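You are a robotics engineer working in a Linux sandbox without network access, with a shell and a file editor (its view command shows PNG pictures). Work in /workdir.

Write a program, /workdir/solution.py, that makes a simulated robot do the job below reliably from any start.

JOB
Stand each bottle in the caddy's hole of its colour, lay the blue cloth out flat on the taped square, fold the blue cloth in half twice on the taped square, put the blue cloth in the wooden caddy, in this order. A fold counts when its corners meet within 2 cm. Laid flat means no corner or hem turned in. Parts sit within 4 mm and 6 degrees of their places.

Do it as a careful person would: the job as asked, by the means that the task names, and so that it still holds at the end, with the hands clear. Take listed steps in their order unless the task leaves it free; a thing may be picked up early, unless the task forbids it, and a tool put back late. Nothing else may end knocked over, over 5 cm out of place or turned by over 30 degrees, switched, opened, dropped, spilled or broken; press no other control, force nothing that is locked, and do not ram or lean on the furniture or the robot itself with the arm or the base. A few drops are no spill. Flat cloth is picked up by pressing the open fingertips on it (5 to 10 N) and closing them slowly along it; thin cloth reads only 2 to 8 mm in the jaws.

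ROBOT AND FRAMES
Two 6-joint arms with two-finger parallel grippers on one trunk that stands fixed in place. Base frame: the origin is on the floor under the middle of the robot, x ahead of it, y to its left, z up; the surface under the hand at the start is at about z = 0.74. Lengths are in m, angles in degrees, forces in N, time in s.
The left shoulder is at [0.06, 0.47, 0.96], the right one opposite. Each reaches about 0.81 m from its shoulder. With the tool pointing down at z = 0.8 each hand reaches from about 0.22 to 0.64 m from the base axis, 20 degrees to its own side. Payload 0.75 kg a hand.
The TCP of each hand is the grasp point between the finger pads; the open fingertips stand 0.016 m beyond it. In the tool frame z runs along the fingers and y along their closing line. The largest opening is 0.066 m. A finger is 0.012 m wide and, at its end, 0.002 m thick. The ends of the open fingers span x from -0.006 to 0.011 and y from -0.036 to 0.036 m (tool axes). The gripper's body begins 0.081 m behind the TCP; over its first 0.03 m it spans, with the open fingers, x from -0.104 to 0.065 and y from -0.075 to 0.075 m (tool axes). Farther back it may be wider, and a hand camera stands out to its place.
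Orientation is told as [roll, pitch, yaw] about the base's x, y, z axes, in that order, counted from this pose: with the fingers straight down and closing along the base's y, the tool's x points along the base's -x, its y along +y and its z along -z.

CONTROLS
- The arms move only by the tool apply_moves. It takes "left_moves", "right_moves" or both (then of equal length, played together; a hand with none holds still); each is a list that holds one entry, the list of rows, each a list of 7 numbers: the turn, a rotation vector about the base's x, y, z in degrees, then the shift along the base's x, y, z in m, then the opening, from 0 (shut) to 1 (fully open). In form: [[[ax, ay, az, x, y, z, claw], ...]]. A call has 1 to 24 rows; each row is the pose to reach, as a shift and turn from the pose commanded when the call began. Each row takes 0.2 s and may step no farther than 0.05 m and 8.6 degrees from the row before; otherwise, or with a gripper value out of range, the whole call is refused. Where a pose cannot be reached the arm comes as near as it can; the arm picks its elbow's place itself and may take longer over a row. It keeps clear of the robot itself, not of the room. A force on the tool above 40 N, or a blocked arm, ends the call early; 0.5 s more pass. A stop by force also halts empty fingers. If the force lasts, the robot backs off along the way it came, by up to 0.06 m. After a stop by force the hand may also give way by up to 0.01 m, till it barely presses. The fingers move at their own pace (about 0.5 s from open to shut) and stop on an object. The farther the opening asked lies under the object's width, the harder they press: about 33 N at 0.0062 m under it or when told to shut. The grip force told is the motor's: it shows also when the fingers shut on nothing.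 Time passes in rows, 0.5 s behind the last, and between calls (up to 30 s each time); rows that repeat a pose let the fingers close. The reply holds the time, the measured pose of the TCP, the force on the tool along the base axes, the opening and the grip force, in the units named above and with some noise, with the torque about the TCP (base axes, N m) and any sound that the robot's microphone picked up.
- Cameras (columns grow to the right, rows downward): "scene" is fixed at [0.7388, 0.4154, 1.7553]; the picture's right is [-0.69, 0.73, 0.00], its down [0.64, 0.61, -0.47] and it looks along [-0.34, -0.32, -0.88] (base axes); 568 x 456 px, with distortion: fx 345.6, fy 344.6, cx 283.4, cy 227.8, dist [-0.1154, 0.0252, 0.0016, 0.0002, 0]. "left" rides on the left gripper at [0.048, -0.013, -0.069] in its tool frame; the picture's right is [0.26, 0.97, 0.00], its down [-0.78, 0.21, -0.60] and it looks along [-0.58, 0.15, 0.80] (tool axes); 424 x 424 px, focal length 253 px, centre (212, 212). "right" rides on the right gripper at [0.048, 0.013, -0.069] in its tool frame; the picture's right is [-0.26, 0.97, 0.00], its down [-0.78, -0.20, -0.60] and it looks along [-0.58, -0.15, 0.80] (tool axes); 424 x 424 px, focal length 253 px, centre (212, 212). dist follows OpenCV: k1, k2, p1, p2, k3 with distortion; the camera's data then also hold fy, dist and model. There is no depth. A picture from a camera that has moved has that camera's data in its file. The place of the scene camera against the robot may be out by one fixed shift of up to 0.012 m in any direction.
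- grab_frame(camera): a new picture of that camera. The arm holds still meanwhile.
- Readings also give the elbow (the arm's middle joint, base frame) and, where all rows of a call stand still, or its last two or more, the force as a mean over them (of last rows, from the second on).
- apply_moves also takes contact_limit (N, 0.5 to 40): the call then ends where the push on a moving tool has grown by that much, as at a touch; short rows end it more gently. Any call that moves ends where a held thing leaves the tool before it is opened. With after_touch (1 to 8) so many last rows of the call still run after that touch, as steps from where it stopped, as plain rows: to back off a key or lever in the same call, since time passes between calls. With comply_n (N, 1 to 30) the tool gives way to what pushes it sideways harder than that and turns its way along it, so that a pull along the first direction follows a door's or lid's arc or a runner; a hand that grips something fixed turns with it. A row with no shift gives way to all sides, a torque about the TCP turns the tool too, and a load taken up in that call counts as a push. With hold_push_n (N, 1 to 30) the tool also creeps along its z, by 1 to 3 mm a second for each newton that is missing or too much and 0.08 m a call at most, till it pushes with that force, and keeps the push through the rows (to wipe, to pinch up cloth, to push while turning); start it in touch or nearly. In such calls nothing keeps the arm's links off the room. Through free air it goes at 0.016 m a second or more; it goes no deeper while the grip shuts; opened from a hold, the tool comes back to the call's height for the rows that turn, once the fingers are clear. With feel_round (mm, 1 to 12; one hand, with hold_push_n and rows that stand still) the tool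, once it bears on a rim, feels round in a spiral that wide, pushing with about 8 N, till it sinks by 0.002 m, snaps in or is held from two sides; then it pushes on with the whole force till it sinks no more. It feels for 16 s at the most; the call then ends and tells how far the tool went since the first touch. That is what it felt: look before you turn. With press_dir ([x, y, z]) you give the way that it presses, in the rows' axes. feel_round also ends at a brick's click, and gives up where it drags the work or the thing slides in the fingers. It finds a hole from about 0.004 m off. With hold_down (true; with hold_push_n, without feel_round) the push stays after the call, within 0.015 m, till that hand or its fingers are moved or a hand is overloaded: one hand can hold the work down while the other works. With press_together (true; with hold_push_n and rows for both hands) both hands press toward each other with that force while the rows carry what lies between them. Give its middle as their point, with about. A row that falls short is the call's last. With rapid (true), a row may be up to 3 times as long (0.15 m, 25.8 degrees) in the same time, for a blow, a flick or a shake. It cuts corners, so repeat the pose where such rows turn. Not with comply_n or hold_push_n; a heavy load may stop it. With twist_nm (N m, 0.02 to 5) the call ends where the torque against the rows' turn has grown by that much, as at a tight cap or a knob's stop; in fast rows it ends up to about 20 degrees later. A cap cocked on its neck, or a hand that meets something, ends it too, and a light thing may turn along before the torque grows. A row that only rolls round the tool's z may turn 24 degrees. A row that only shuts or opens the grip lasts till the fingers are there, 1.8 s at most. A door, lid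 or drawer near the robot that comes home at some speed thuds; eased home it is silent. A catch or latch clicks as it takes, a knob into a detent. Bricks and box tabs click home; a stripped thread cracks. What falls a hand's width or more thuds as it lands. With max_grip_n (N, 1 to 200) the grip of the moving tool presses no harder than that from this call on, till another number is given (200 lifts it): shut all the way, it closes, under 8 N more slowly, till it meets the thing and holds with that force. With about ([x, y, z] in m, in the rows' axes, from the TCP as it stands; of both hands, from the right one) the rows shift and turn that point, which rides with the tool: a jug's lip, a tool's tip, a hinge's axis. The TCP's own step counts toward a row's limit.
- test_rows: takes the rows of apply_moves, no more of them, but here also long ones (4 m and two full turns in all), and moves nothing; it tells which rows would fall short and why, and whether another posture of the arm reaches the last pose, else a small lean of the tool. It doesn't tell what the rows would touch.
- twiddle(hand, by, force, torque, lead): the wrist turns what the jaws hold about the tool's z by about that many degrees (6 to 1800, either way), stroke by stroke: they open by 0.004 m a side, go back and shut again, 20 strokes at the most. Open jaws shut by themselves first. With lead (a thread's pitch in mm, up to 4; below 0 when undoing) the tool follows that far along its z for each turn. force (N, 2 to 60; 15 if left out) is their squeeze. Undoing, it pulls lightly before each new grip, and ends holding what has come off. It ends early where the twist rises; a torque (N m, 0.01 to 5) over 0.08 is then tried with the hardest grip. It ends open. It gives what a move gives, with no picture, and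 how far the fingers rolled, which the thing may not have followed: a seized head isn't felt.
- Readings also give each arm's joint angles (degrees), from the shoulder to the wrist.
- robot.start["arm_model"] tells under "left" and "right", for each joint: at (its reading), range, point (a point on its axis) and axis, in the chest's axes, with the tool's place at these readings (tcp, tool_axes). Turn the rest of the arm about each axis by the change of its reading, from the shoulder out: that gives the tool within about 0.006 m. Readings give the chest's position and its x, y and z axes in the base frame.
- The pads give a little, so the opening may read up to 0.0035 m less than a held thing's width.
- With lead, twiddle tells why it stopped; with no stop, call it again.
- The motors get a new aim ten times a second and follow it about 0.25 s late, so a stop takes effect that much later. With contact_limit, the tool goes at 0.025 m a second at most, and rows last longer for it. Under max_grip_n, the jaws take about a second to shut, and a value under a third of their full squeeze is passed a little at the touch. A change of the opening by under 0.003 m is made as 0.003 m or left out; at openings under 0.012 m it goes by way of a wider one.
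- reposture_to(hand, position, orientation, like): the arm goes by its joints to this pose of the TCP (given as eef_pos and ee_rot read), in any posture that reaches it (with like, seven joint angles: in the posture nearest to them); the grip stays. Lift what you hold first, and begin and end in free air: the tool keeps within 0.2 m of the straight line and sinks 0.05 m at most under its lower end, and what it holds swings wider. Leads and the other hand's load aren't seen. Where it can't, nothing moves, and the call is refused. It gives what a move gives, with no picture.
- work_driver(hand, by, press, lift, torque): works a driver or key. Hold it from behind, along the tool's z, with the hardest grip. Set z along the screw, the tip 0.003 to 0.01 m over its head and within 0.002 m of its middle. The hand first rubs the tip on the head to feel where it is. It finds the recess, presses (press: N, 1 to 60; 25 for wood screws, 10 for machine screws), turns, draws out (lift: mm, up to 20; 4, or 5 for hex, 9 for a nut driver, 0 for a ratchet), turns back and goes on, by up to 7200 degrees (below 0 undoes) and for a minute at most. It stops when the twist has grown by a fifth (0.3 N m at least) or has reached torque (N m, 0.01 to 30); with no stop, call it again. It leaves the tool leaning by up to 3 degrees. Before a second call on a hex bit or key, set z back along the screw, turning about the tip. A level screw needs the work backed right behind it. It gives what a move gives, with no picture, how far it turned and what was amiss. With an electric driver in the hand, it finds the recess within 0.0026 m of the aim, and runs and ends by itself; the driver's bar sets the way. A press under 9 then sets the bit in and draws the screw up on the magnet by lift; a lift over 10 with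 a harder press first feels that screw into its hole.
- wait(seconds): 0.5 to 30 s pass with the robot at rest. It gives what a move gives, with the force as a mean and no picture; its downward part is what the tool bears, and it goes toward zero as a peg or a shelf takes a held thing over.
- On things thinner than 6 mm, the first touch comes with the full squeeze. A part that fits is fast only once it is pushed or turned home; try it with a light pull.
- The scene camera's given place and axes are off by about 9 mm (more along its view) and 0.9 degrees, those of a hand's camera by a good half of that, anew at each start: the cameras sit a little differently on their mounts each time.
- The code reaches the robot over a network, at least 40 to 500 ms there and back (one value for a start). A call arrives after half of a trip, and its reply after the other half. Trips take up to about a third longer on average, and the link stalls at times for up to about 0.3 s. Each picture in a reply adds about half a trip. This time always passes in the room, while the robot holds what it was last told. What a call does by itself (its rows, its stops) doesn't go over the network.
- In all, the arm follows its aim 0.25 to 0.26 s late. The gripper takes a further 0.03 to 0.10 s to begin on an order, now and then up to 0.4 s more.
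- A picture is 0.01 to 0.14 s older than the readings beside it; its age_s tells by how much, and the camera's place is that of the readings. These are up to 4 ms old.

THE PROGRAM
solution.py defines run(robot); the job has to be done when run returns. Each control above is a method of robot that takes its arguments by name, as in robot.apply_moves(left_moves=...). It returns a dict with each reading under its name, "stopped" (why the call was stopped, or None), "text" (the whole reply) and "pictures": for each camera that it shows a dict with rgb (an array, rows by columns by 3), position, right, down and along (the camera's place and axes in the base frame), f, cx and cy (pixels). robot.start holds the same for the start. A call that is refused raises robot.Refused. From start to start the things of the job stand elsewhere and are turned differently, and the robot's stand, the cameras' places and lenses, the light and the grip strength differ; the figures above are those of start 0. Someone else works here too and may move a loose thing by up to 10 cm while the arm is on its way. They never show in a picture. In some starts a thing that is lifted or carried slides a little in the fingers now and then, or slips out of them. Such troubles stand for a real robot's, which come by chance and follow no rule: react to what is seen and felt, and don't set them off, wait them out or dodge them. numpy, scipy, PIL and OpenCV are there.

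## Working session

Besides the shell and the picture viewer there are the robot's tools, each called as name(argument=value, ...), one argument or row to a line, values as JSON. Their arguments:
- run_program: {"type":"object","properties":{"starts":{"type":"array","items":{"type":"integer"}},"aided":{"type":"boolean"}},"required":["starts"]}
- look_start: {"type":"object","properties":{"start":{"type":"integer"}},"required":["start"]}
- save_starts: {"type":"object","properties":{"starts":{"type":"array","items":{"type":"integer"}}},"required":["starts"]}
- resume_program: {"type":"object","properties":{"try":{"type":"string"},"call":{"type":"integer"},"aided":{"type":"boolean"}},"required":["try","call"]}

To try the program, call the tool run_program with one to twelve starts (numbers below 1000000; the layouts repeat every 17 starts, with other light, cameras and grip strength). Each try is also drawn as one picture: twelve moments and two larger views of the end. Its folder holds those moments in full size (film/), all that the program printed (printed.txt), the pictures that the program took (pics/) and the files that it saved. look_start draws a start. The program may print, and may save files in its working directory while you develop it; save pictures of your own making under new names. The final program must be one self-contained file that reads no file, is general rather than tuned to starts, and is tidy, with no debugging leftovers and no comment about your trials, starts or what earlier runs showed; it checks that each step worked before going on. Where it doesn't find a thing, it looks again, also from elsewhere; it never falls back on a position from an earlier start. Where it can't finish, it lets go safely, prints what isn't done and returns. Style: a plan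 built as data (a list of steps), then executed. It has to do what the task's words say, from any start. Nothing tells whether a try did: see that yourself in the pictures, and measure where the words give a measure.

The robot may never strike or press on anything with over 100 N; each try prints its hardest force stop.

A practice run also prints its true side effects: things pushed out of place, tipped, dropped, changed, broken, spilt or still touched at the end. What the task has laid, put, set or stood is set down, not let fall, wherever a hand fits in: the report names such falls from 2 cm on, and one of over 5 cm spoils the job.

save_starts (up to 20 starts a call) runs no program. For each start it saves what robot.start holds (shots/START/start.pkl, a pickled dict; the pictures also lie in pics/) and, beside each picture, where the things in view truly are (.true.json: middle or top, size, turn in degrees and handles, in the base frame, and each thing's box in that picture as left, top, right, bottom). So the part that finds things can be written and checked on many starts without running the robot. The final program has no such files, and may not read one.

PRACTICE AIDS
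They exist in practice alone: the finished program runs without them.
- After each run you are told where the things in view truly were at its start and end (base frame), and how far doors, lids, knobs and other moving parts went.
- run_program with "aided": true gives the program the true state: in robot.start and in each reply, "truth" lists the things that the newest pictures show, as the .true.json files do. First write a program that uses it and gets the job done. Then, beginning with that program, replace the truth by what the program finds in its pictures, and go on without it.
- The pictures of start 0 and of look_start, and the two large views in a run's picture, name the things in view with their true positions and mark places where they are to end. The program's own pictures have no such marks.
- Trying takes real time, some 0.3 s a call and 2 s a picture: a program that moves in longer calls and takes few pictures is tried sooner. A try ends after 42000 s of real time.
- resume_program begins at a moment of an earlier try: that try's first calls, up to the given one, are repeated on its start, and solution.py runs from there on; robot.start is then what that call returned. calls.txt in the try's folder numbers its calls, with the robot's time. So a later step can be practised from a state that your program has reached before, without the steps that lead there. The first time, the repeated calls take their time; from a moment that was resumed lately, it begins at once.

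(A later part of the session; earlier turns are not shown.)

```bash
cd /workdir/dev; sed -n 282,416p m5_cloth.py
```

```text
        if empty:
            self.move(leg(rows=2, **{h: to(claw=max(self.arms[h].claw, 0.5)) for h in empty}), leg(0.03, **empty))
        if len(holding) == 1:
            self.move(leg(**{h: to(at(places[h], max(0.25, places[h][2] - TABLE))) for h in empty}), leg(**{h: resting(h) for h in empty}))
        if len(holding) == 1 and (places[holding[0]][2] > TABLE + 0.1 or (np.abs(places[holding[0]][:2]) > SQUARE_HALF).any()):
            self.heap_on_square(holding[0])
        elif holding:
            middle = np.mean([places[h][:2] for h in holding], 0)
            shift = (np.clip(middle, -0.08, 0.08) - middle) * (len(holding) - 1)
            try:
                self.move(leg(0.03, **{h: to(places[h] + np.r_[shift / 2, 0]) for h in holding}),
                          leg(0.03, **{h: to(at(places[h][:2] + shift, 0.015)) for h in holding}), free=False)
            except Stopped:
                self.let_go(holding[:1])
                raise
            self.let_go(holding)

    def draw_in(self, carry, length, y, glide, tilt):
        """Lets the hanging cloth down beyond the table's edge and draws it in; the edge smooths its lower corners."""
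        self.check_holds(HANDS)
        stations = ((-0.03, length - 0.005), (-0.012, length - 0.04), (0.2 * length, 0.45 * length),
                    (0.45 * length, 0.27 * length), (length - 0.008, glide))
        return [carry.leg([TABLE_EDGE + x, y], height, 0, tilt, 0.008 + length / 14) for x, height in stations]

    # Bringing it to the square.

    def middle_pinch(self, heap, whim):
        """A pinch with both fingertips on the cloth, as near its middle as may be. whim: a shift and a turn off that."""
        spots = [spot for spot in grid(heap.centre, 0.16, 0.02) if heap.depth(spot) > 0.012]
        for spot in sorted(spots, key=lambda spot: dist(spot, heap.centre + whim[:2])):
            arm = self.arms[HANDS[int(spot[1] < 0)]]
            for turn in (0, -45, 45):
                yaw = arm.facing(spot) + whim[2] + turn
                options = self.feasible(Pinch(arm, spot, along(yaw + 90), 0.0, JAW, yaw, lean, 3) for lean in LEANS)
                if options:
                    return easiest(options)
        raise Trouble("the cloth is out of reach")

    def fetch(self):
        """Takes the cloth by its middle and lays it on the square."""
        whim = self.chance.uniform(-1, 1, 3) * [0.03, 0.03, 80] * (self.misses > 0)
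        pinch = self.middle_pinch(self.find(), whim)
        for height in (0.22, 0.14):
            hand = pinch.hand
            self.move(leg(**{hand: to(at(pinch.place, height), pinch.R, 1.0), OTHER[hand]: resting(OTHER[hand])}),
                      leg(**{hand: to()}))
            heap = Outline([self.rig.look(hand)], pinch.place, 0.22)
            if not heap.found:
                raise Trouble("the cloth is not where it was")
            pinch = self.middle_pinch(heap, whim)
        if self.misses or self.bottles.caddy.in_tray(pinch.place):
            pinch.force = FIRM_PRESS
        say("FETCH", pinch.hand, pinch.place)  #dev
        self.move(leg(**{pinch.hand: to(at(pinch.place, HOVER), pinch.R, 1.0)}))
        self.take(pinch)
        self.heap_on_square(pinch.hand)

    # Opening it up.

    def trail(self, hand):
        """Lets the cloth hang from one hand and draws it out across the square; the other hand then looks."""
        other, side = OTHER[hand], SIDE[hand]
        start, end = np.array([-0.18, -0.14 * side]), np.array([0.11, 0.17 * side])
        way = unit(end - start)
        R = tool(heading(way) - 90 * side)
        self.move(leg(**{hand: to(at((self.arms[hand].aim[0][:2] + start) / 2, 0.25)), other: resting(other)}),
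                  leg(**{hand: to(at(start, HANG), R)}), leg(rows=3, **{hand: to()}),
                  leg(0.035, **{hand: to(at(end - 0.11 * way, 0.04))}), leg(0.03, **{hand: to(at(end, 0.02))}))
        self.check_holds([hand])
        self.move(leg(**{other: overlooking(other)}), leg(**{other: to()}))
        outline = Outline([self.rig.look(other)])
        SPY.log[-1]["tag"] = "trail"  #dev
        return outline

    def tip_pinches(self, hand, vertex):
        """The pinches at a pointed place, each with how little it is liked."""
        return [(pinch.awkwardness + abs(turn) / 25 + 1.5 * (sense != SIDE[hand]), pinch) for turn, sense in product((0, -25, 25), (1, -1))
                for pinch in self.edge_pinches(hand, vertex.place, along(heading(vertex.outward) + turn), TIP_BITE, sense, vertex=vertex)]

    def first_hold(self, outline):
        options = [(min(vertex.unlike_corner, 6.0) + cost / 2 + self.chance.random(), pinch)
                   for vertex in sorted(outline.vertices, key=lambda v: v.unlike_corner)[:5]
                   for hand in HANDS for cost, pinch in self.tip_pinches(hand, vertex)]
        return min(options, key=lambda option: option[0], default=(0, None))[1]

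    def second_hold(self, holder, outline):
        """Where the free hand takes the trailing cloth, and how long the trail is."""
        p, R = holder.pose()
        length = np.linalg.norm(outline.points - p[:2], axis=1).max() if outline.found else 0.0
        options = []
        for vertex in outline.vertices:
            span, flaw = dist(vertex.place, p[:2]), min(vertex.unlike_corner, 4.0) / 2
            dislike = flaw + 60 * (length - span)
            if length > 0.29:
                dislike = min(dislike + 1.5, 2 * flaw + 60 * max(0.0, span - 0.265) + 100 * max(0.0, 0.21 - span))
            if dislike < 6:
                options += [(dislike + cost / 3, pinch) for cost, pinch in self.tip_pinches(OTHER[holder.name], vertex)
                            if cdist(pinch.shape, hand_shape(p, R)).min() > 0.035]
        if not options:
            raise Trouble("the trailing cloth shows no tip to take")
        return min(options, key=lambda option: option[0])[1], length

    def open_up(self, held):
        """Passes the cloth from hand to hand by its lowest tip till both hold it far apart, and lays it out."""
        say("OPEN UP", held.hand, np.round(held.edge, 3), round(held.vertex.unlike_corner, 1))  #dev
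        self.move(leg(**{OTHER[held.hand]: resting(OTHER[held.hand])}))
        self.approach(held)
        self.take(held)
        for passes in range(4):
            second, length = self.second_hold(held.arm, self.trail(held.hand))
            report_hold(held); say("TRAIL", round(length, 3), (np.round(second.edge, 3), round(dist(second.edge, held.arm.pose()[0][:2]), 3), round(second.vertex.angle), round(second.vertex.unlike_corner, 1)))  #dev
            self.approach(second)
            try:
                self.take(second)
            except Miss:
                say("   second hold missed")  #dev
                if self.misses > 1 or passes == 3:
                    raise
                self.move(leg(0.03, **{second.hand: to(at(second.place, HOVER))}))
                continue
            if length > 0.24 or passes == 3:
                break
            self.let_go([held.hand])
            held = second
        carry = self.hang_taut(dict.fromkeys(HANDS, tool(0)), 0.36)
        self.move(*self.draw_in(carry, 0.25, 0.0, 0.04, 0), carry.leg([0.11, 0], 0.03, 0), free=False)
        self.let_go(HANDS)

    def hang_taut(self, axes, widest):
        """Lets the cloth hang between both hands beyond the table's edge, and draws them apart till it is taut."""
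        arms = self.arms
        left, right = (arms[h].pose()[0][:2] for h in HANDS)
        width, turn, goal = dist(left, right) - 0.01, wrap(heading(left - right) - 90), np.array([TABLE_EDGE - 0.025, 0.0])

        def pair(middle, height, share=1.0):
```

```bash
cd /workdir/dev; cat m3_see_cloth.py m6_plan.py devlog.py e17.py rq.py
```

```text
# ---------------------------------------------------------------- seeing the cloth

CLOTH = np.array([0.256, 0.274])
HEAP_AREA, STRIDE, LAYER = 0.006, 0.002, 0.002


def blueness(view):
    """Per pixel: about 1 on the blue cloth, 0 or less on the table and the other things."""
    red, green, blue = np.moveaxis(view.log - view.grey, -1, 0)
    return np.minimum(blue - red, 2.6 * (blue - green))


def side_of(points):
    """The line through a stretch of outline, its direction from first to last, and how much it wavers."""
    line = fit_line(points)
    way = np.array([line[1], -line[0]])
    return line, way * np.sign(way @ (points[-1] - points[0]) + 1e-12), float(np.std(points @ line[:2]))


class Vertex:
    """A pointed place of an outline, with the ways along its two sides."""

    def __init__(self, points, index):
        self.index = index
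        sides = [side_of(points[(index + sign * np.arange(3, 18)) % len(points)]) for sign in (-1, 1)]
        self.ways = np.array([side[1] for side in sides])
        self.angle = (heading(self.ways[0]) - heading(self.ways[1])) % 360
        self.outward = -along(heading(self.ways[1]) + self.angle / 2)
        self.apex = crossing(sides[0][0], sides[1][0])
        self.blunt = float(np.linalg.norm(points - self.apex, axis=1).min())
        self.waver = sides[0][2] + sides[1][2]
        self.place = self.apex if self.blunt < 0.005 else points[index]

    @property
    def unlike_corner(self):
        """Below about 2 for a corner of the cloth that lies free."""
        return abs(self.angle - 88) / 15 + max(0.0, self.blunt - 0.0015) / 0.0015 + self.waver / 0.0012


class Outline:
    """The cloth's outline on the table, anticlockwise, as far as all the views agree on it."""

    def __init__(self, views, centre=(0.0, 0.0), reach=0.32, height=LAYER):
        cell = reach / 250
        run = np.arange(-250, 251) * cell
        places = at(np.asarray(centre)[:2] + np.stack(np.meshgrid(run, run), -1), height)
        blue = np.full(places.shape[:2], np.inf)
        for view in views:
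            shade, clear = np.moveaxis(view.sample(np.dstack([blueness(view), view.clear]), places), -1, 0)
            blue = np.where(clear > 0.99, np.minimum(blue, shade), blue)
        unseen = np.isinf(blue)
        unseen[[0, -1]] = unseen[:, [0, -1]] = True
        mask = cv2.morphologyEx((~unseen & (blue > 0.27)).astype(np.uint8), cv2.MORPH_CLOSE, np.ones((3, 3), np.uint8))
        contours = cv2.findContours(mask, cv2.RETR_EXTERNAL, cv2.CHAIN_APPROX_NONE)[0]
        contour = max(contours, key=cv2.contourArea, default=None)
        self.area = 0.0 if contour is None else cv2.contourArea(contour) * cell ** 2
        self.found, self.vertices = self.area > 0.0008, []
        if not self.found:
            return
        moments = cv2.moments(contour)
        self.centre = places[0, 0, :2] + cell * np.array([moments["m10"], moments["m01"]]) / moments["m00"]
        ring = gaussian_filter1d(contour[::-1, 0].astype(float), 0.0012 / cell, axis=0, mode="wrap")
        lengths = np.r_[0, np.cumsum(np.linalg.norm(np.diff(ring, axis=0), axis=1))] * cell
        ring = np.stack([np.interp(np.arange(0, lengths[-1], STRIDE), lengths, column) for column in ring.T], -1)
        self.points = places[0, 0, :2] + cell * ring
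        self.true_edge = read_pixels(cv2.dilate(unseen.astype(np.float32), np.ones((5, 5), np.uint8)), ring) < 0.01
        back, on = np.roll(self.points, 10, 0) - self.points, np.roll(self.points, -10, 0) - self.points
        angles = np.degrees(np.arctan2(back[:, 1], back[:, 0]) - np.arctan2(on[:, 1], on[:, 0])) % 360
        pointed = (angles < 145) & (angles == minimum_filter1d(angles, 19, mode="wrap"))
        pointed &= minimum_filter1d(self.true_edge, 21, mode="wrap")
        self.vertices = [Vertex(self.points, index) for index in np.flatnonzero(pointed)]

    def depth(self, place):
        """How far a place lies inside the outline; below zero outside it."""
        return cv2.pointPolygonTest(self.points.astype(np.float32) * 1000, tuple(1000 * float(x) for x in place[:2]), True) / 1000

    def hems(self):
        """(doubt, corner, corner) for the pairs of vertices that may be the two ends of one hem, anticlockwise."""
        found = []
        for first, second in permutations(self.vertices, 2):
            chord, length = second.place - first.place, dist(second.place, first.place)
            aims = abs(wrap(heading(first.ways[1]) - heading(chord))) + abs(wrap(heading(second.ways[0]) - heading(-chord)))
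            stretch = np.roll(self.points, -first.index, 0)[:(second.index - first.index) % len(self.points) + 1]
            bulge = np.abs((stretch - first.place) @ along(heading(chord) - 90)).max()
            misfit = max(0.0, CLOTH[0] - length) / 0.02 + max(0.0, length - CLOTH[1]) / 0.005
            flaws = sorted(min(vertex.unlike_corner, 5.0) for vertex in (first, second))
            doubt = aims / 18 + min(bulge, 0.04) / 0.025 + misfit + flaws[0] / 1.5 + flaws[1] / 4
            if doubt < 7.5:
                found.append((doubt, first, second))
        return found

    @cached_property
    def box(self):
        """The near right, far right, far left and near left corner of the smallest rectangle around the outline."""
        corners = cv2.boxPoints(cv2.minAreaRect(self.points.astype(np.float32) * 1000)).astype(float) / 1000
        return np.array(sorted(corners, key=lambda corner: (heading(corner - corners.mean(0)) + 180) % 360))

    @property
    def sides(self):
        """The box's length away from the robot, and across."""
        return np.linalg.norm(self.box[[1, 3]] - self.box[0], axis=1)

    @property
    def skew(self):
        return heading(self.box[1] - self.box[0])

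    @property
    def gaps(self):
        """How far the box's corners lie off the cloth."""
        return np.array([-self.depth(corner) for corner in self.box])

    def apex(self, index):
        """Where the cloth's corner at that corner of the box would be if it lay flat, and the way it points."""
        offsets, lines = self.points - self.box[index], []
        ways = unit(self.box[[index - 1, index - 3]] - self.box[index])
        for way in ways:
            run, aside = offsets @ way, np.abs(offsets @ along(heading(way) + 90))
            hem = self.points[(run > 0.04) & (run < 0.12) & (aside < 0.035)]
            if len(hem) < 10:
                return self.box[index], -unit(ways.sum(0))
            lines.append(fit_line(hem))
        return crossing(*lines), -unit(ways.sum(0))

    def flaw(self, index, view):
        """By how much the corner at that corner of the box is turned in or stands up. view: one from low across the cloth."""
        apex, outward = self.apex(index)
        blunt, low = max(0.0, -self.depth(apex)), Outline([view], apex, 0.1)
        if not low.found or not low.true_edge.any():
            return blunt
        beyond = ((low.points[low.true_edge] - apex) @ outward).max() + 0.6 * blunt
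        return max(blunt, beyond * (view.p[2] - TABLE) / ((apex - view.p[:2]) @ outward) + LAYER)

    def is_spread(self, slack):
        """Whether the outline is as long and as wide as the whole cloth, and fills its box."""
        return (np.sort(self.sides) > CLOTH - slack).all() and self.area > (0.965 - 4 * slack) * self.sides.prod()

    def is_on_square(self):
        return (np.abs(self.points).max(0) < SQUARE_HALF + 0.005).all() and abs(self.skew) < 12
# ---------------------------------------------------------------- the plan

TIME_LIMIT = 3800.0


class Step(NamedTuple):
    """One part of the job. act is repeated till is_done sees its result; set_free tidies up after a mishap."""

    name: str
    is_done: Callable
    act: Callable
    set_free: Callable
    tries: int
    # Whether the step can only begin on what the one before it has left.
    builds_on_last: bool = False


def make_plan(rig):
    bottles = Bottles(rig)
    cloth = Cloth(rig, bottles)
    return [
        Step("find the taped square", rig.has_bearings, rig.get_bearings, rig.rest, 3),
        Step("stand each bottle in its hole", bottles.all_stand, bottles.stand_next, bottles.set_free, 20),
        Step("lay the cloth flat on the square", cloth.is_flat, cloth.flatten, cloth.set_free, 60),
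        Step("fold the cloth in half", cloth.is_halved, cloth.fold_once, cloth.set_free, 18, True),
        Step("fold the cloth in half again", cloth.is_quartered, cloth.fold_twice, cloth.set_free, 30, True),
        Step("put the cloth in the caddy", cloth.is_stowed, cloth.stow, cloth.set_free, 12, True),
        Step("take the hands clear", rig.is_resting, rig.rest, rig.rest, 2),
    ]


def execute(plan, mishaps, in_time):
    """Works through the plan, going back where an earlier result is lost; gives the steps left undone."""
    index, tries = 0, [0] * len(plan)
    while index < len(plan):
        step = plan[index]
        try:
            if step.is_done():
                say("DONE", step.name); SPY.save()  #dev
                index += 1
                continue
            if step.builds_on_last and not plan[index - 1].is_done():
                index -= 1
                continue
            if tries[index] >= step.tries or not in_time():
                break
            step.act()
        except mishaps as mishap:
            print(f"{step.name}: {mishap}")
            say("MISHAP", step.name, mishap)  #dev
            for _ in range(3):
                with suppress(*mishaps):
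                    step.set_free()
                    break
        tries[index] += 1
        if tries[index] > step.tries:
            break
    return plan[index:]


def run(robot):
    rig, mishaps = Rig(robot), (Trouble, robot.Refused)
    undone = execute(make_plan(rig), mishaps, lambda: rig.time < TIME_LIMIT)
    if undone:
        with suppress(*mishaps):
            rig.rest()
    print("Not done: " + "; ".join(step.name for step in undone) if undone else "All steps are done.")
# ---------------------------------------------------------------- development harness (not in the final program)
import os, pickle, re, time, traceback
np.set_printoptions(suppress=True, linewidth=200, precision=4)
START = int((re.findall(r"start(\d+)", os.getcwd()) or [0])[-1])
OUT = open("out.txt", "w") if "runs" in os.getcwd() else None
SPY = None
TUNE = dict(pics=False, loose=0.0, hem_forces=[7.0], ridge=[0], bite=[0.034], low=[0.011], tent=[0.055], unlean=[16])

def close_up(cloth, corner, tag):
    hand, yaw = ("left", -45) if tag == "corner" else ("right", -100)
    cloth.rig.move(leg(**{hand: to(at(corner + 0.012 * along(yaw), 0.09), tool(yaw), 1.0)}), leg(**{hand: to()}))
    cloth.rig.look(hand, tag)

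def say(*a):
    print(f"[{SPY.n} t={SPY.t}]" if SPY else "", *a, file=OUT, flush=True)

class Spy:
    def __init__(self, robot):
        global SPY
        SPY = self
        self.robot, self.start, self.Refused = robot, robot.start, robot.Refused
        self.n, self.t, self.truth, self.log, self.calls, self.tag = 0, 0, robot.start.get("truth"), [], [], ""
        self.last, self.origin, self.known, self.rig = robot.start, np.array([0.432, 0, 0]), {}, None
        self.note(robot.start)
    def note(self, r):
        if "left_eef_pos" in r: self.last, self.t = r, r["t"]
        for x in r.get("truth") or []:
            self.known[x["name"] + (" top" if "top" in x else "")] = x
            if x["name"] == "taped square": self.origin = np.array([*x["top"][:2], 0])
    def __getattr__(self, name):
        def call(**k):
            r = getattr(self.robot, name)(**k)
            self.n += 1
            self.note(r)
            self.calls.append((name, k, {a: b for a, b in r.items() if a != "pictures"}))
            if r.get("stopped"): say("STOPPED", r["stopped"])
            extra = [l for l in r.get("text", "").split("\n") if name != "grab_frame" and l and not l.startswith(("t:", "left_", "right_", "chest", "left joints", "right joints"))]
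            if extra: say("   ", extra)
            return r
        return call
    def cloth(self):
        c = self.known.get("blue cloth")
        return None if c is None else np.array(c["own_corners"]) - self.origin
    def save(self):
        pickle.dump(self.log, open("log.pkl", "wb"))
        pickle.dump(dict(start=self.start, calls=self.calls), open("calls.pkl", "wb"))

_look = Rig.look
def logged_look(self, camera, tag=""):
    view = _look(self, camera)
    if SPY:
        SPY.rig = self
        state = {k: v for k, v in view.__dict__.items() if k in ("p", "R", "focal", "centre", "lens", "tool")}
        SPY.log.append(dict(n=SPY.n, t=SPY.t, cam=camera, tag=tag or SPY.tag, jpg=cv2.imencode(".jpg", view.rgb, [cv2.IMWRITE_JPEG_QUALITY, 96, cv2.IMWRITE_JPEG_SAMPLING_FACTOR, cv2.IMWRITE_JPEG_SAMPLING_FACTOR_444])[1], view=state, clear=np.packbits(view.clear > 0.5),
                            truth=dict(SPY.known), origin=SPY.origin, hands={h: (*a.pose(), a.opening) for h, a in self.arms.items()},
                            cal=(self.calibration.errors, self.calibration.evidence, self.calibration.information.astype(np.float64), self.calibration.rough_stand)))
    return view
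Rig.look = logged_look

def show(rig, tag, *hands):
    for h in hands or HANDS:
        a = rig.arms[h]; p, R = a.pose()
        say(tag, h, "p", p, "miss mm", np.round((p - a.aim[0]) * 1000, 1), "deg", round(turn_between(R, a.aim[1]), 1), "F", a.force, "op", a.opening)

def truth_of(colour, place):
    x = SPY.known.get(colour + " squeeze bottle")
    return None if x is None or place is None else (np.round((place - (np.array(x["centre"]) - SPY.origin)[:2]) * 1000, 1).tolist(), round(x["centre"][2] - 0.794, 4), x["tilt"])

def report_bottles(b):
    c = SPY.known.get("wooden caddy")
    say("BOTTLES caddy", np.round(b.caddy.middle, 4), round(b.caddy.yaw, 1), "".join(k[0] for k in b.caddy.colours), "true", c and np.array(c["centre"]) - SPY.origin - [0.0825, 0, 0], "stood", {k: truth_of(k, b.caddy.hole(k)) for k in b.stood}, "loose", {k: truth_of(k, p) for k, p in b.loose.items()})

def cloth_mm():
    C = SPY.cloth()
    return None if C is None else np.round((C - at([0, 0])) * 1000).astype(int).tolist()

def report_cloth(o):
    SPY.log[-1]["tag"], SPY.log[-2]["tag"] = "surveyr", "surveyl"
    say("SURVEY open", SPY.known.get("blue cloth", {}).get("lies_open"), cloth_mm(), "area", round(o.area / 0.265 ** 2, 2), o.found and [np.round(np.array(x) * k).astype(int).tolist() for x, k in zip((o.sides, o.skew, o.gaps), (1000, 1, 1000))])

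def report_corners(o, views, flaws):
    C, out = SPY.cloth(), []
    for k in range(4):
        apex, outward = o.apex(k)
        i = int(np.argmin(np.linalg.norm(C[:, :2] - o.box[k], axis=1))) if C is not None else 0
        out.append(dict(flaw=round(flaws[k] * 1000), blunt=round(-o.depth(apex) * 1000), **({} if C is None else dict(back=round(float((apex - C[i, :2]) @ outward) * 1000), z=round((C[i, 2] - TABLE) * 1000)))))
    say("CORNERS", *(tuple(x.values()) for x in out))

def report_hold(pinch):
    C = SPY.cloth()
    say("   hold", pinch.hand, "op", round(pinch.arm.opening * 1000, 1), "grip", pinch.arm.grip, "corners at", None if C is None else np.round(np.linalg.norm(C - pinch.arm.pose()[0], axis=1) * 1000).astype(int).tolist())

def harness(body):
    def run(robot):
        spy = Spy(robot)
        t = time.time()
        try:
            body(spy)
        except Exception:
            say(traceback.format_exc()); print("EXCEPTION")
        finally:
            say("real seconds", round(time.time() - t)); spy.save()
    return run

def resumed(robot, folder, call):
    """A rig and its parts as they were at that call of an earlier try."""
    old = pickle.load(open(f"/workdir/runs/{folder}/calls.pkl", "rb"))
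    log = [e for e in pickle.load(open(f"/workdir/runs/{folder}/log.pkl", "rb")) if e["n"] <= call]
    robot.start = old["start"]
    robot.known, robot.origin = dict(log[-1]["truth"]), log[-1]["origin"]
    rig = Rig(robot)
    cache = f"/workdir/tmp/cal_{folder}.pkl"
    cal = log[-1].get("cal") or (pickle.load(open(cache, "rb")) if os.path.exists(cache) else None)
    c = rig.calibration
    rig.square_found = True
    if cal:
        c.errors, c.evidence, c.information, c.rough_stand = cal
    else:
        c.rough_stand = np.r_[-robot.origin[:2], 0]
        for hand, arm in rig.arms.items():
            rig.calibrate_mount(arm, View(old["start"]["pictures"][hand]))
    reply = robot.wait(seconds=0.5)
    for arm in rig.arms.values():
        arm.read(reply); arm.resume(); arm.claw = min(1.0, arm.opening / JAW)
        if cal: arm.mount_known, arm.calibrations = True, 3
    if not cal:
        rig.get_bearings()
        pickle.dump((c.errors, c.evidence, c.information, c.rough_stand), open(cache, "wb"))
    bottles = Bottles(rig)
    bottles.caddy = Caddy((np.array(robot.known["wooden caddy"]["centre"]) - robot.origin)[:2] - [0.0825, 0], 0.0, ["black", "teal", "violet", "white"])
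    bottles.stood = set(COLOURS)
    return rig, bottles, Cloth(rig, bottles)

def spread_of(C=None):
    C = SPY.cloth() if C is None else C
    D = cdist(C, C) * 1000
    return np.round(D[np.triu_indices(4, 1)]).astype(int).tolist()
@harness
def run(robot):
    t0 = time.time()
    TUNE.update(pics=True, loose=0.014, ridge=[0, 0, 1], low=[0.010, 0.015], tent=[0.05, 0.058], unlean=[16, 24])
    rig, mishaps = Rig(robot), (Trouble, robot.Refused)
    plan, rng = make_plan(rig), np.random.default_rng(START)
    bottles, cloth = plan[1].is_done.__self__, plan[2].is_done.__self__
    limit = 7400
    left = lambda: limit - (time.time() - t0)
    if execute(plan[:2], mishaps, lambda: left() > 0):
        return
    while left() > 900:
        if execute([plan[2]], mishaps, lambda: left() > 500):
            break
        if execute([plan[3]._replace(builds_on_last=False, tries=2, act=lambda: cloth.fold_once() if cloth.is_laid_out() else None)], mishaps, lambda: left() > -300):
            continue
        execute([plan[4]._replace(builds_on_last=False, tries=4, act=lambda: cloth.fold_twice() if cloth.is_halved() else None)], mishaps, lambda: left() > -600)
        if cloth.is_quartered() and (left() < 2400 or max(spread_of()) <= 20 and rng.random() < 0.3 or os.environ.get("V")):
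            execute([plan[5]._replace(builds_on_last=False, tries=2, act=lambda: cloth.stow() if cloth.is_quartered() else None)], mishaps, lambda: left() > -700)
        say("AGAIN")
        if os.environ.get("V"):
            break
    rig.rest()
@harness
def run(robot):
    import glob
    for f in sorted(glob.glob(f"/workdir/tmp/queue/s{START}_*.py")):
        try:
            os.rename(f, "job.py")
        except OSError:
            continue
        break
    code = open("job.py").read()
    say("JOB", time.strftime("%H:%M:%S"), code.strip().replace("\n", " ; "))
    exec(code, globals(), dict(robot=robot))
```

```bash
cd /workdir/dev; grep -n "^class \|^def \|    def " m1_core.py | head -100; sed -n '/^def to(/,$p' m1_core.py | head -330
```

```text
44:class Trouble(Exception):
48:class Stopped(Trouble):
54:def unit(v):
59:def dist(a, b):
63:def at(xy, height=0.0):
69:def heading(v):
73:def along(degrees):
77:def wrap(degrees, period=360.0):
81:def exp_rot(vector):
85:def log_rot(matrix):
89:def turn_between(a, b):
93:def tool(yaw=0.0, lean=0.0, roll=0.0):
98:def swing_from(a, b):
104:def swing_and_yaw(R):
110:def hand_shape(p, R, opening=JAW):
122:class View:
125:    def __init__(self, picture):
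137:    def grey(self):
145:    def project(self, points):
157:    def rays(self, pixels):
163:    def hit(self, pixels, height=0.0):
168:    def sample(self, image, points):
173:def read_pixels(image, pixels):
180:def edge_offsets(profiles, offsets):
189:def fit_line(points):
196:def crossing(a, b):
201:def find_fingertips(view, side, expected):
228:def tape_likeness(view):
234:def band_score(middle, one_side, other_side):
242:def square_sides(step):
252:def search_square(view):
271:def tape_edges(view, features, reach):
291:def register(view, shift_doubt, turn_doubt):
299:    def misfit(x, rows, scale):
321:class Calibration:
330:    def __init__(self):
335:    def stand(self):
340:    def state(self):
343:    def take(self, misfit, weight):
358:class Arm:
361:    def __init__(self, name, start, calibration):
384:    def errors(self):
388:    def shoulder(self):
392:    def forward(self, q):
404:    def inverse(self, p, R, q):
417:    def true_tcp(self, q):
422:    def pose(self, q=None):
427:    def solve(self, p, R, q=None):
438:    def overreach(self, p, R):
441:    def eased(self, p, R):
445:        def excess(angle):
452:    def facing(self, p):
455:    def yaw_of(self, p, R):
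459:    def reaches(self, p, R):
467:    def read(self, reply):
475:    def resume(self):
481:    def order(self, p, R, push):
489:    def learn_offset(self):
495:    def camera(self):
499:    def tips_in_picture(self, view, points=TIP_CORNERS):
504:def between(a, b, shares, turn=None):
512:def to(p=None, R=None, claw=None, press=0.0):
517:def leg(step=0.042, rows=1, **goals):
522:def resting(hand):
526:class Rig:
529:    def __init__(self, robot):
535:    def route(self, legs):
552:    def commands(self, paths):
564:    def move(self, *legs, free=True, **options):
568:    def follow(self, paths, free, **options):
593:    def come_anew(self, **goals):
601:    def settle(self, hands, tolerance=0.002, upright=0.003):
611:    def press(self, forces):
623:    def rest(self):
629:    def is_resting(self):
632:    def look(self, camera):
651:    def find_square(self, camera):
662:    def get_bearings(self):
677:    def has_bearings(self):
680:    def calibrate_mount(self, arm, view):
691:    def calibrate_arm(self, arm, view):
699:        def misfit():
710:    def clear_of_fingers(arm, view):
def to(p=None, R=None, claw=None, press=0.0):
    """A goal for one hand; what is left out stays as it is. press: its push on the table, in N."""
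    return None if p is None else np.asarray(p, float), R, claw, -press * UP


def leg(step=0.042, rows=1, **goals):
    """A straight stretch for the named hands, in at least that many rows of at most that step."""
    return goals, step, rows


def resting(hand):
    return to([-0.12, SIDE[hand] * 0.42, TABLE + 0.32], tool(-SIDE[hand] * 45), 1.0)


class Rig:
    """The robot with both its arms and its cameras."""

    def __init__(self, robot):
        self.robot = robot
        self.calibration = Calibration()
        self.arms = {hand: Arm(hand, robot.start, self.calibration) for hand in HANDS}
        self.square_found, self.moves, self.time = False, 0, 0.0

    def route(self, legs):
        hands = [hand for hand in HANDS if any(hand in goals for goals, _, _ in legs)]
        now = {h: (*self.arms[h].aim, self.arms[h].claw, self.arms[h].push) for h in hands}
        paths = {h: [] for h in hands}
        for goals, step, rows in legs:
            ends = {h: tuple(old if new is None else new for old, new in zip(now[h], goals.get(h, now[h])))
                    for h in hands}
            turns = {h: self.arms[h].yaw_of(*ends[h][:2]) - self.arms[h].yaw_of(*now[h][:2]) for h in hands}
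            for h in hands:
                angle = max(abs(turns[h]), turn_between(ends[h][1], now[h][1]))
                rows = max(rows, dist(ends[h][0], now[h][0]) / step, angle / 7.4)
            rows = int(np.ceil(rows))
            for h in hands:
                paths[h] += between(now[h], ends[h], np.arange(1, rows + 1) / rows, turns[h])
            now = ends
        return paths

    def commands(self, paths):
        """Rows {hand: (p, R, claw, 0)} of commanded poses, none farther apart than a row may step."""
        rows = [{h: (*self.arms[h].told, self.arms[h].claw, 0) for h in paths}]
        for waypoints in zip(*paths.values()):
            last = rows[-1]
            row = {h: (*self.arms[h].order(p, R, push), claw, 0) for h, (p, R, claw, push) in zip(paths, waypoints)}
            parts = max(max(dist(row[h][0], last[h][0]) / 0.0495, turn_between(row[h][1], last[h][1]) / 8.55) for h in row)
            parts = max(1, int(np.ceil(parts)))
            pieces = {h: between(last[h], row[h], np.arange(1, parts + 1) / parts) for h in row}
            rows += [{h: pieces[h][k] for h in row} for k in range(parts)]
        return rows[1:]

    def move(self, *legs, free=True, **options):
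        """Plays the legs. free: the hands end in free air."""
        self.follow(self.route(legs), free, **options)

    def follow(self, paths, free, **options):
        rows = self.commands(paths)
        self.moves += 1
        for first in range(0, len(rows), 24):
            part = rows[first:first + 24]
            moves = {}
            for hand in paths:
                p0, R0 = self.arms[hand].told
                moves[hand + "_moves"] = [[[*np.degrees(log_rot(R @ R0.T)).tolist(), *(p - p0).tolist(),
                                            float(np.clip(claw, 0, 1))] for p, R, claw, _ in (row[hand] for row in part)]]
            reply = self.robot.apply_moves(**moves, **options)
            self.time = reply["t"]
            for arm in self.arms.values():
                arm.read(reply)
            for hand in paths:
                p, R, self.arms[hand].claw, _ = part[-1][hand]
                self.arms[hand].told = (p, R)
            if reply["stopped"] or "out of reach" in reply["text"]:
                for hand in paths:
                    self.arms[hand].resume()
                raise Stopped(reply["stopped"] or "a pose is out of reach")
        for hand in paths:
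            if free and not self.arms[hand].push.any():
                self.arms[hand].learn_offset()

    def come_anew(self, **goals):
        """Comes down on the goals from a little above, so that the joints' friction acts as it did before."""
        aside = {}
        for hand, (p, R, _, _) in goals.items():
            arm = self.arms[hand]
            aside[hand] = to(*arm.pose(arm.solve(p + 0.009 * UP, arm.eased(p, R), arm.wanted)[0] + SLACK))
        self.move(leg(rows=2, **aside), leg(rows=2, **goals))

    def settle(self, hands, tolerance=0.002, upright=0.003):
        """Works off what the hands still miss their aim by."""
        for _ in range(3):
            misses = {h: self.arms[h].pose()[0] - self.arms[h].aim[0] for h in hands}
            say("      settle", {h: np.round(m * 1000, 1).tolist() for h, m in misses.items()})  #dev
            off = [h for h, miss in misses.items() if np.hypot(*miss[:2]) > tolerance or abs(miss[2]) > upright]
            if not off:
                return
            self.come_anew(**{h: to(*self.arms[h].aim) for h in off})

    def press(self, forces):
        """Presses the fingertips down from just over the table; gives for each hand the push to ask for."""
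        asked = dict(forces)
        for _ in range(4):
            self.move(leg(rows=2, **{h: to(press=asked[h]) for h in forces}), leg(**{h: to(press=asked[h]) for h in forces}))
            lacking = {h: force + FRICTION_FORCE - self.arms[h].force[2] for h, force in forces.items()}
            say("press", asked, {h: (self.arms[h].force.tolist(), round(self.arms[h].pose()[0][2] - TABLE, 4)) for h in forces})  #dev
            if all(-5 < lack < 2 for lack in lacking.values()):
                break
            asked = {h: float(np.clip(asked[h] + 0.8 * lacking[h], 1, force + 11)) for h, force in forces.items()}
        return asked

    def rest(self):
        """Lifts both hands and takes them aside."""
        if self.square_found:
            self.move(leg(**{h: to(at(arm.aim[0], max(0.2, arm.aim[0][2] - TABLE))) for h, arm in self.arms.items()}),
                      leg(**{hand: resting(hand) for hand in HANDS}))

    def is_resting(self):
        return all(dist(arm.pose()[0], resting(hand)[0]) < 0.05 for hand, arm in self.arms.items())

    def look(self, camera):
        """A new picture, its camera's pose corrected as well as is known."""
        view = View(self.robot.grab_frame(camera=camera)["pictures"][camera])
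        if camera == "scene":
            origin, axes = self.calibration.stand()
            view.p, view.R = origin + axes @ view.p, axes @ view.R
            if self.square_found:
                register(view, 0.03, 0.04)
            return view
        arm = self.arms[camera]
        if not arm.mount_known and arm.opening > JAW - 0.001:
            self.calibrate_mount(arm, view)
        view.clear = self.clear_of_fingers(arm, view)
        view.p, view.R = arm.camera()
        if self.square_found:
            arm.calibrations += self.calibrate_arm(arm, view)
        view.tool = arm.pose()  #dev
        return view

    def find_square(self, camera):
        """Looks for the taped square, from whose middle all positions are told from then on."""
        found = search_square(self.look(camera))
        if found:
            centre, yaw = found
            self.calibration.rough_stand = np.array([-centre @ along(yaw), -centre @ along(yaw + 90), -np.radians(yaw)])
            self.square_found = True
            for arm in self.arms.values():
                arm.aim = arm.pose(arm.wanted)
        return self.square_found

    def get_bearings(self):
        """Finds the taped square and calibrates both arms on it."""
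        for hand in HANDS:
            self.look(hand)
        if not self.square_found and not any(self.find_square(camera) for camera in ("scene", *HANDS)):
            self.move(leg(**{hand: to([0.3, SIDE[hand] * 0.25, TABLE + 0.35], tool(-SIDE[hand] * 70), 1.0) for hand in HANDS}))
            raise Trouble("the taped square is not to be seen")
        for place, height, yaw, lean in (((-0.08, 0.21), 0.35, -90, 10), ((0.0, 0.2), 0.24, -90, 0), ((-0.12, 0.16), 0.25, -20, 0)):
            self.move(leg(**{h: to(at(np.array(place) * [1, SIDE[h]], height), tool(SIDE[h] * yaw, lean), 1.0) for h in HANDS}),
                      leg(left=to(), right=to()))
            for hand in HANDS:
                self.look(hand)
        say("calibrated", [(a.calibrations, a.mount_known) for a in self.arms.values()], self.calibration.stand()[0])  #dev
        self.move(leg(left=resting("left")))

    def has_bearings(self):
        return all(arm.calibrations > 0 for arm in self.arms.values())

    def calibrate_mount(self, arm, view):
        """The open fingertips in the picture tell how the camera sits on the hand."""
        tips = find_fingertips(view, arm.side, arm.tips_in_picture(view))
        if tips is None:
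            return
        fit, before = self.calibration, self.calibration.state()
        fit.take(lambda: (arm.tips_in_picture(view) - tips).ravel(), np.eye(8))
        arm.mount_known = np.abs(arm.tips_in_picture(view) - tips).max() < 2.5
        if not arm.mount_known:
            fit.errors, fit.evidence, fit.information = before

    def calibrate_arm(self, arm, view):
        """The tape in the picture tells where the hand truly is; gives whether it showed well enough."""
        doubt = np.diag(np.linalg.inv(self.calibration.information))[arm.share]
        information = register(view, *((0.02, 0.08) if doubt[3:5].sum() > np.radians(1.5) ** 2 else (0.004, 0.012)))
        if information is None:
            return False
        scatter = np.diag(np.repeat([0.0007, 0.002], 3) ** 2)

        def misfit():
            p, R = arm.camera()
            return np.r_[p - view.p, log_rot(R @ view.R.T)]

        self.calibration.take(misfit, information @ np.linalg.inv(np.eye(6) + scatter @ information))
        trust = np.linalg.inv(scatter)
        change = np.linalg.solve(information + trust, trust @ misfit())
        view.p, view.R = view.p + change[:3], exp_rot(change[3:]) @ view.R
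        return True

    @staticmethod
    def clear_of_fingers(arm, view):
        """One where the hand's own fingers do not hide the view."""
        clear = np.ones(view.rgb.shape[:2], np.float32)
        for sign in (-1, 1):
            inner = arm.opening / 2 - 0.001
            section = [(0.011, 0.003, 0.017), (-0.003, 0.003, 0.017), (0.021, 0.022, -0.024), (-0.016, 0.02, -0.06)]
            points = np.array([[x, sign * (inner + y), z] for x, thick, z in section for y in (0, thick)]
                              + [[0.024, sign * (inner + 0.05), -0.03], [-0.016, sign * (inner + 0.05), -0.06]])
            hull = cv2.convexHull(np.round(arm.tips_in_picture(view, points)).astype(np.int32))
            cv2.fillConvexPoly(clear, hull, 0)
        return clear
```

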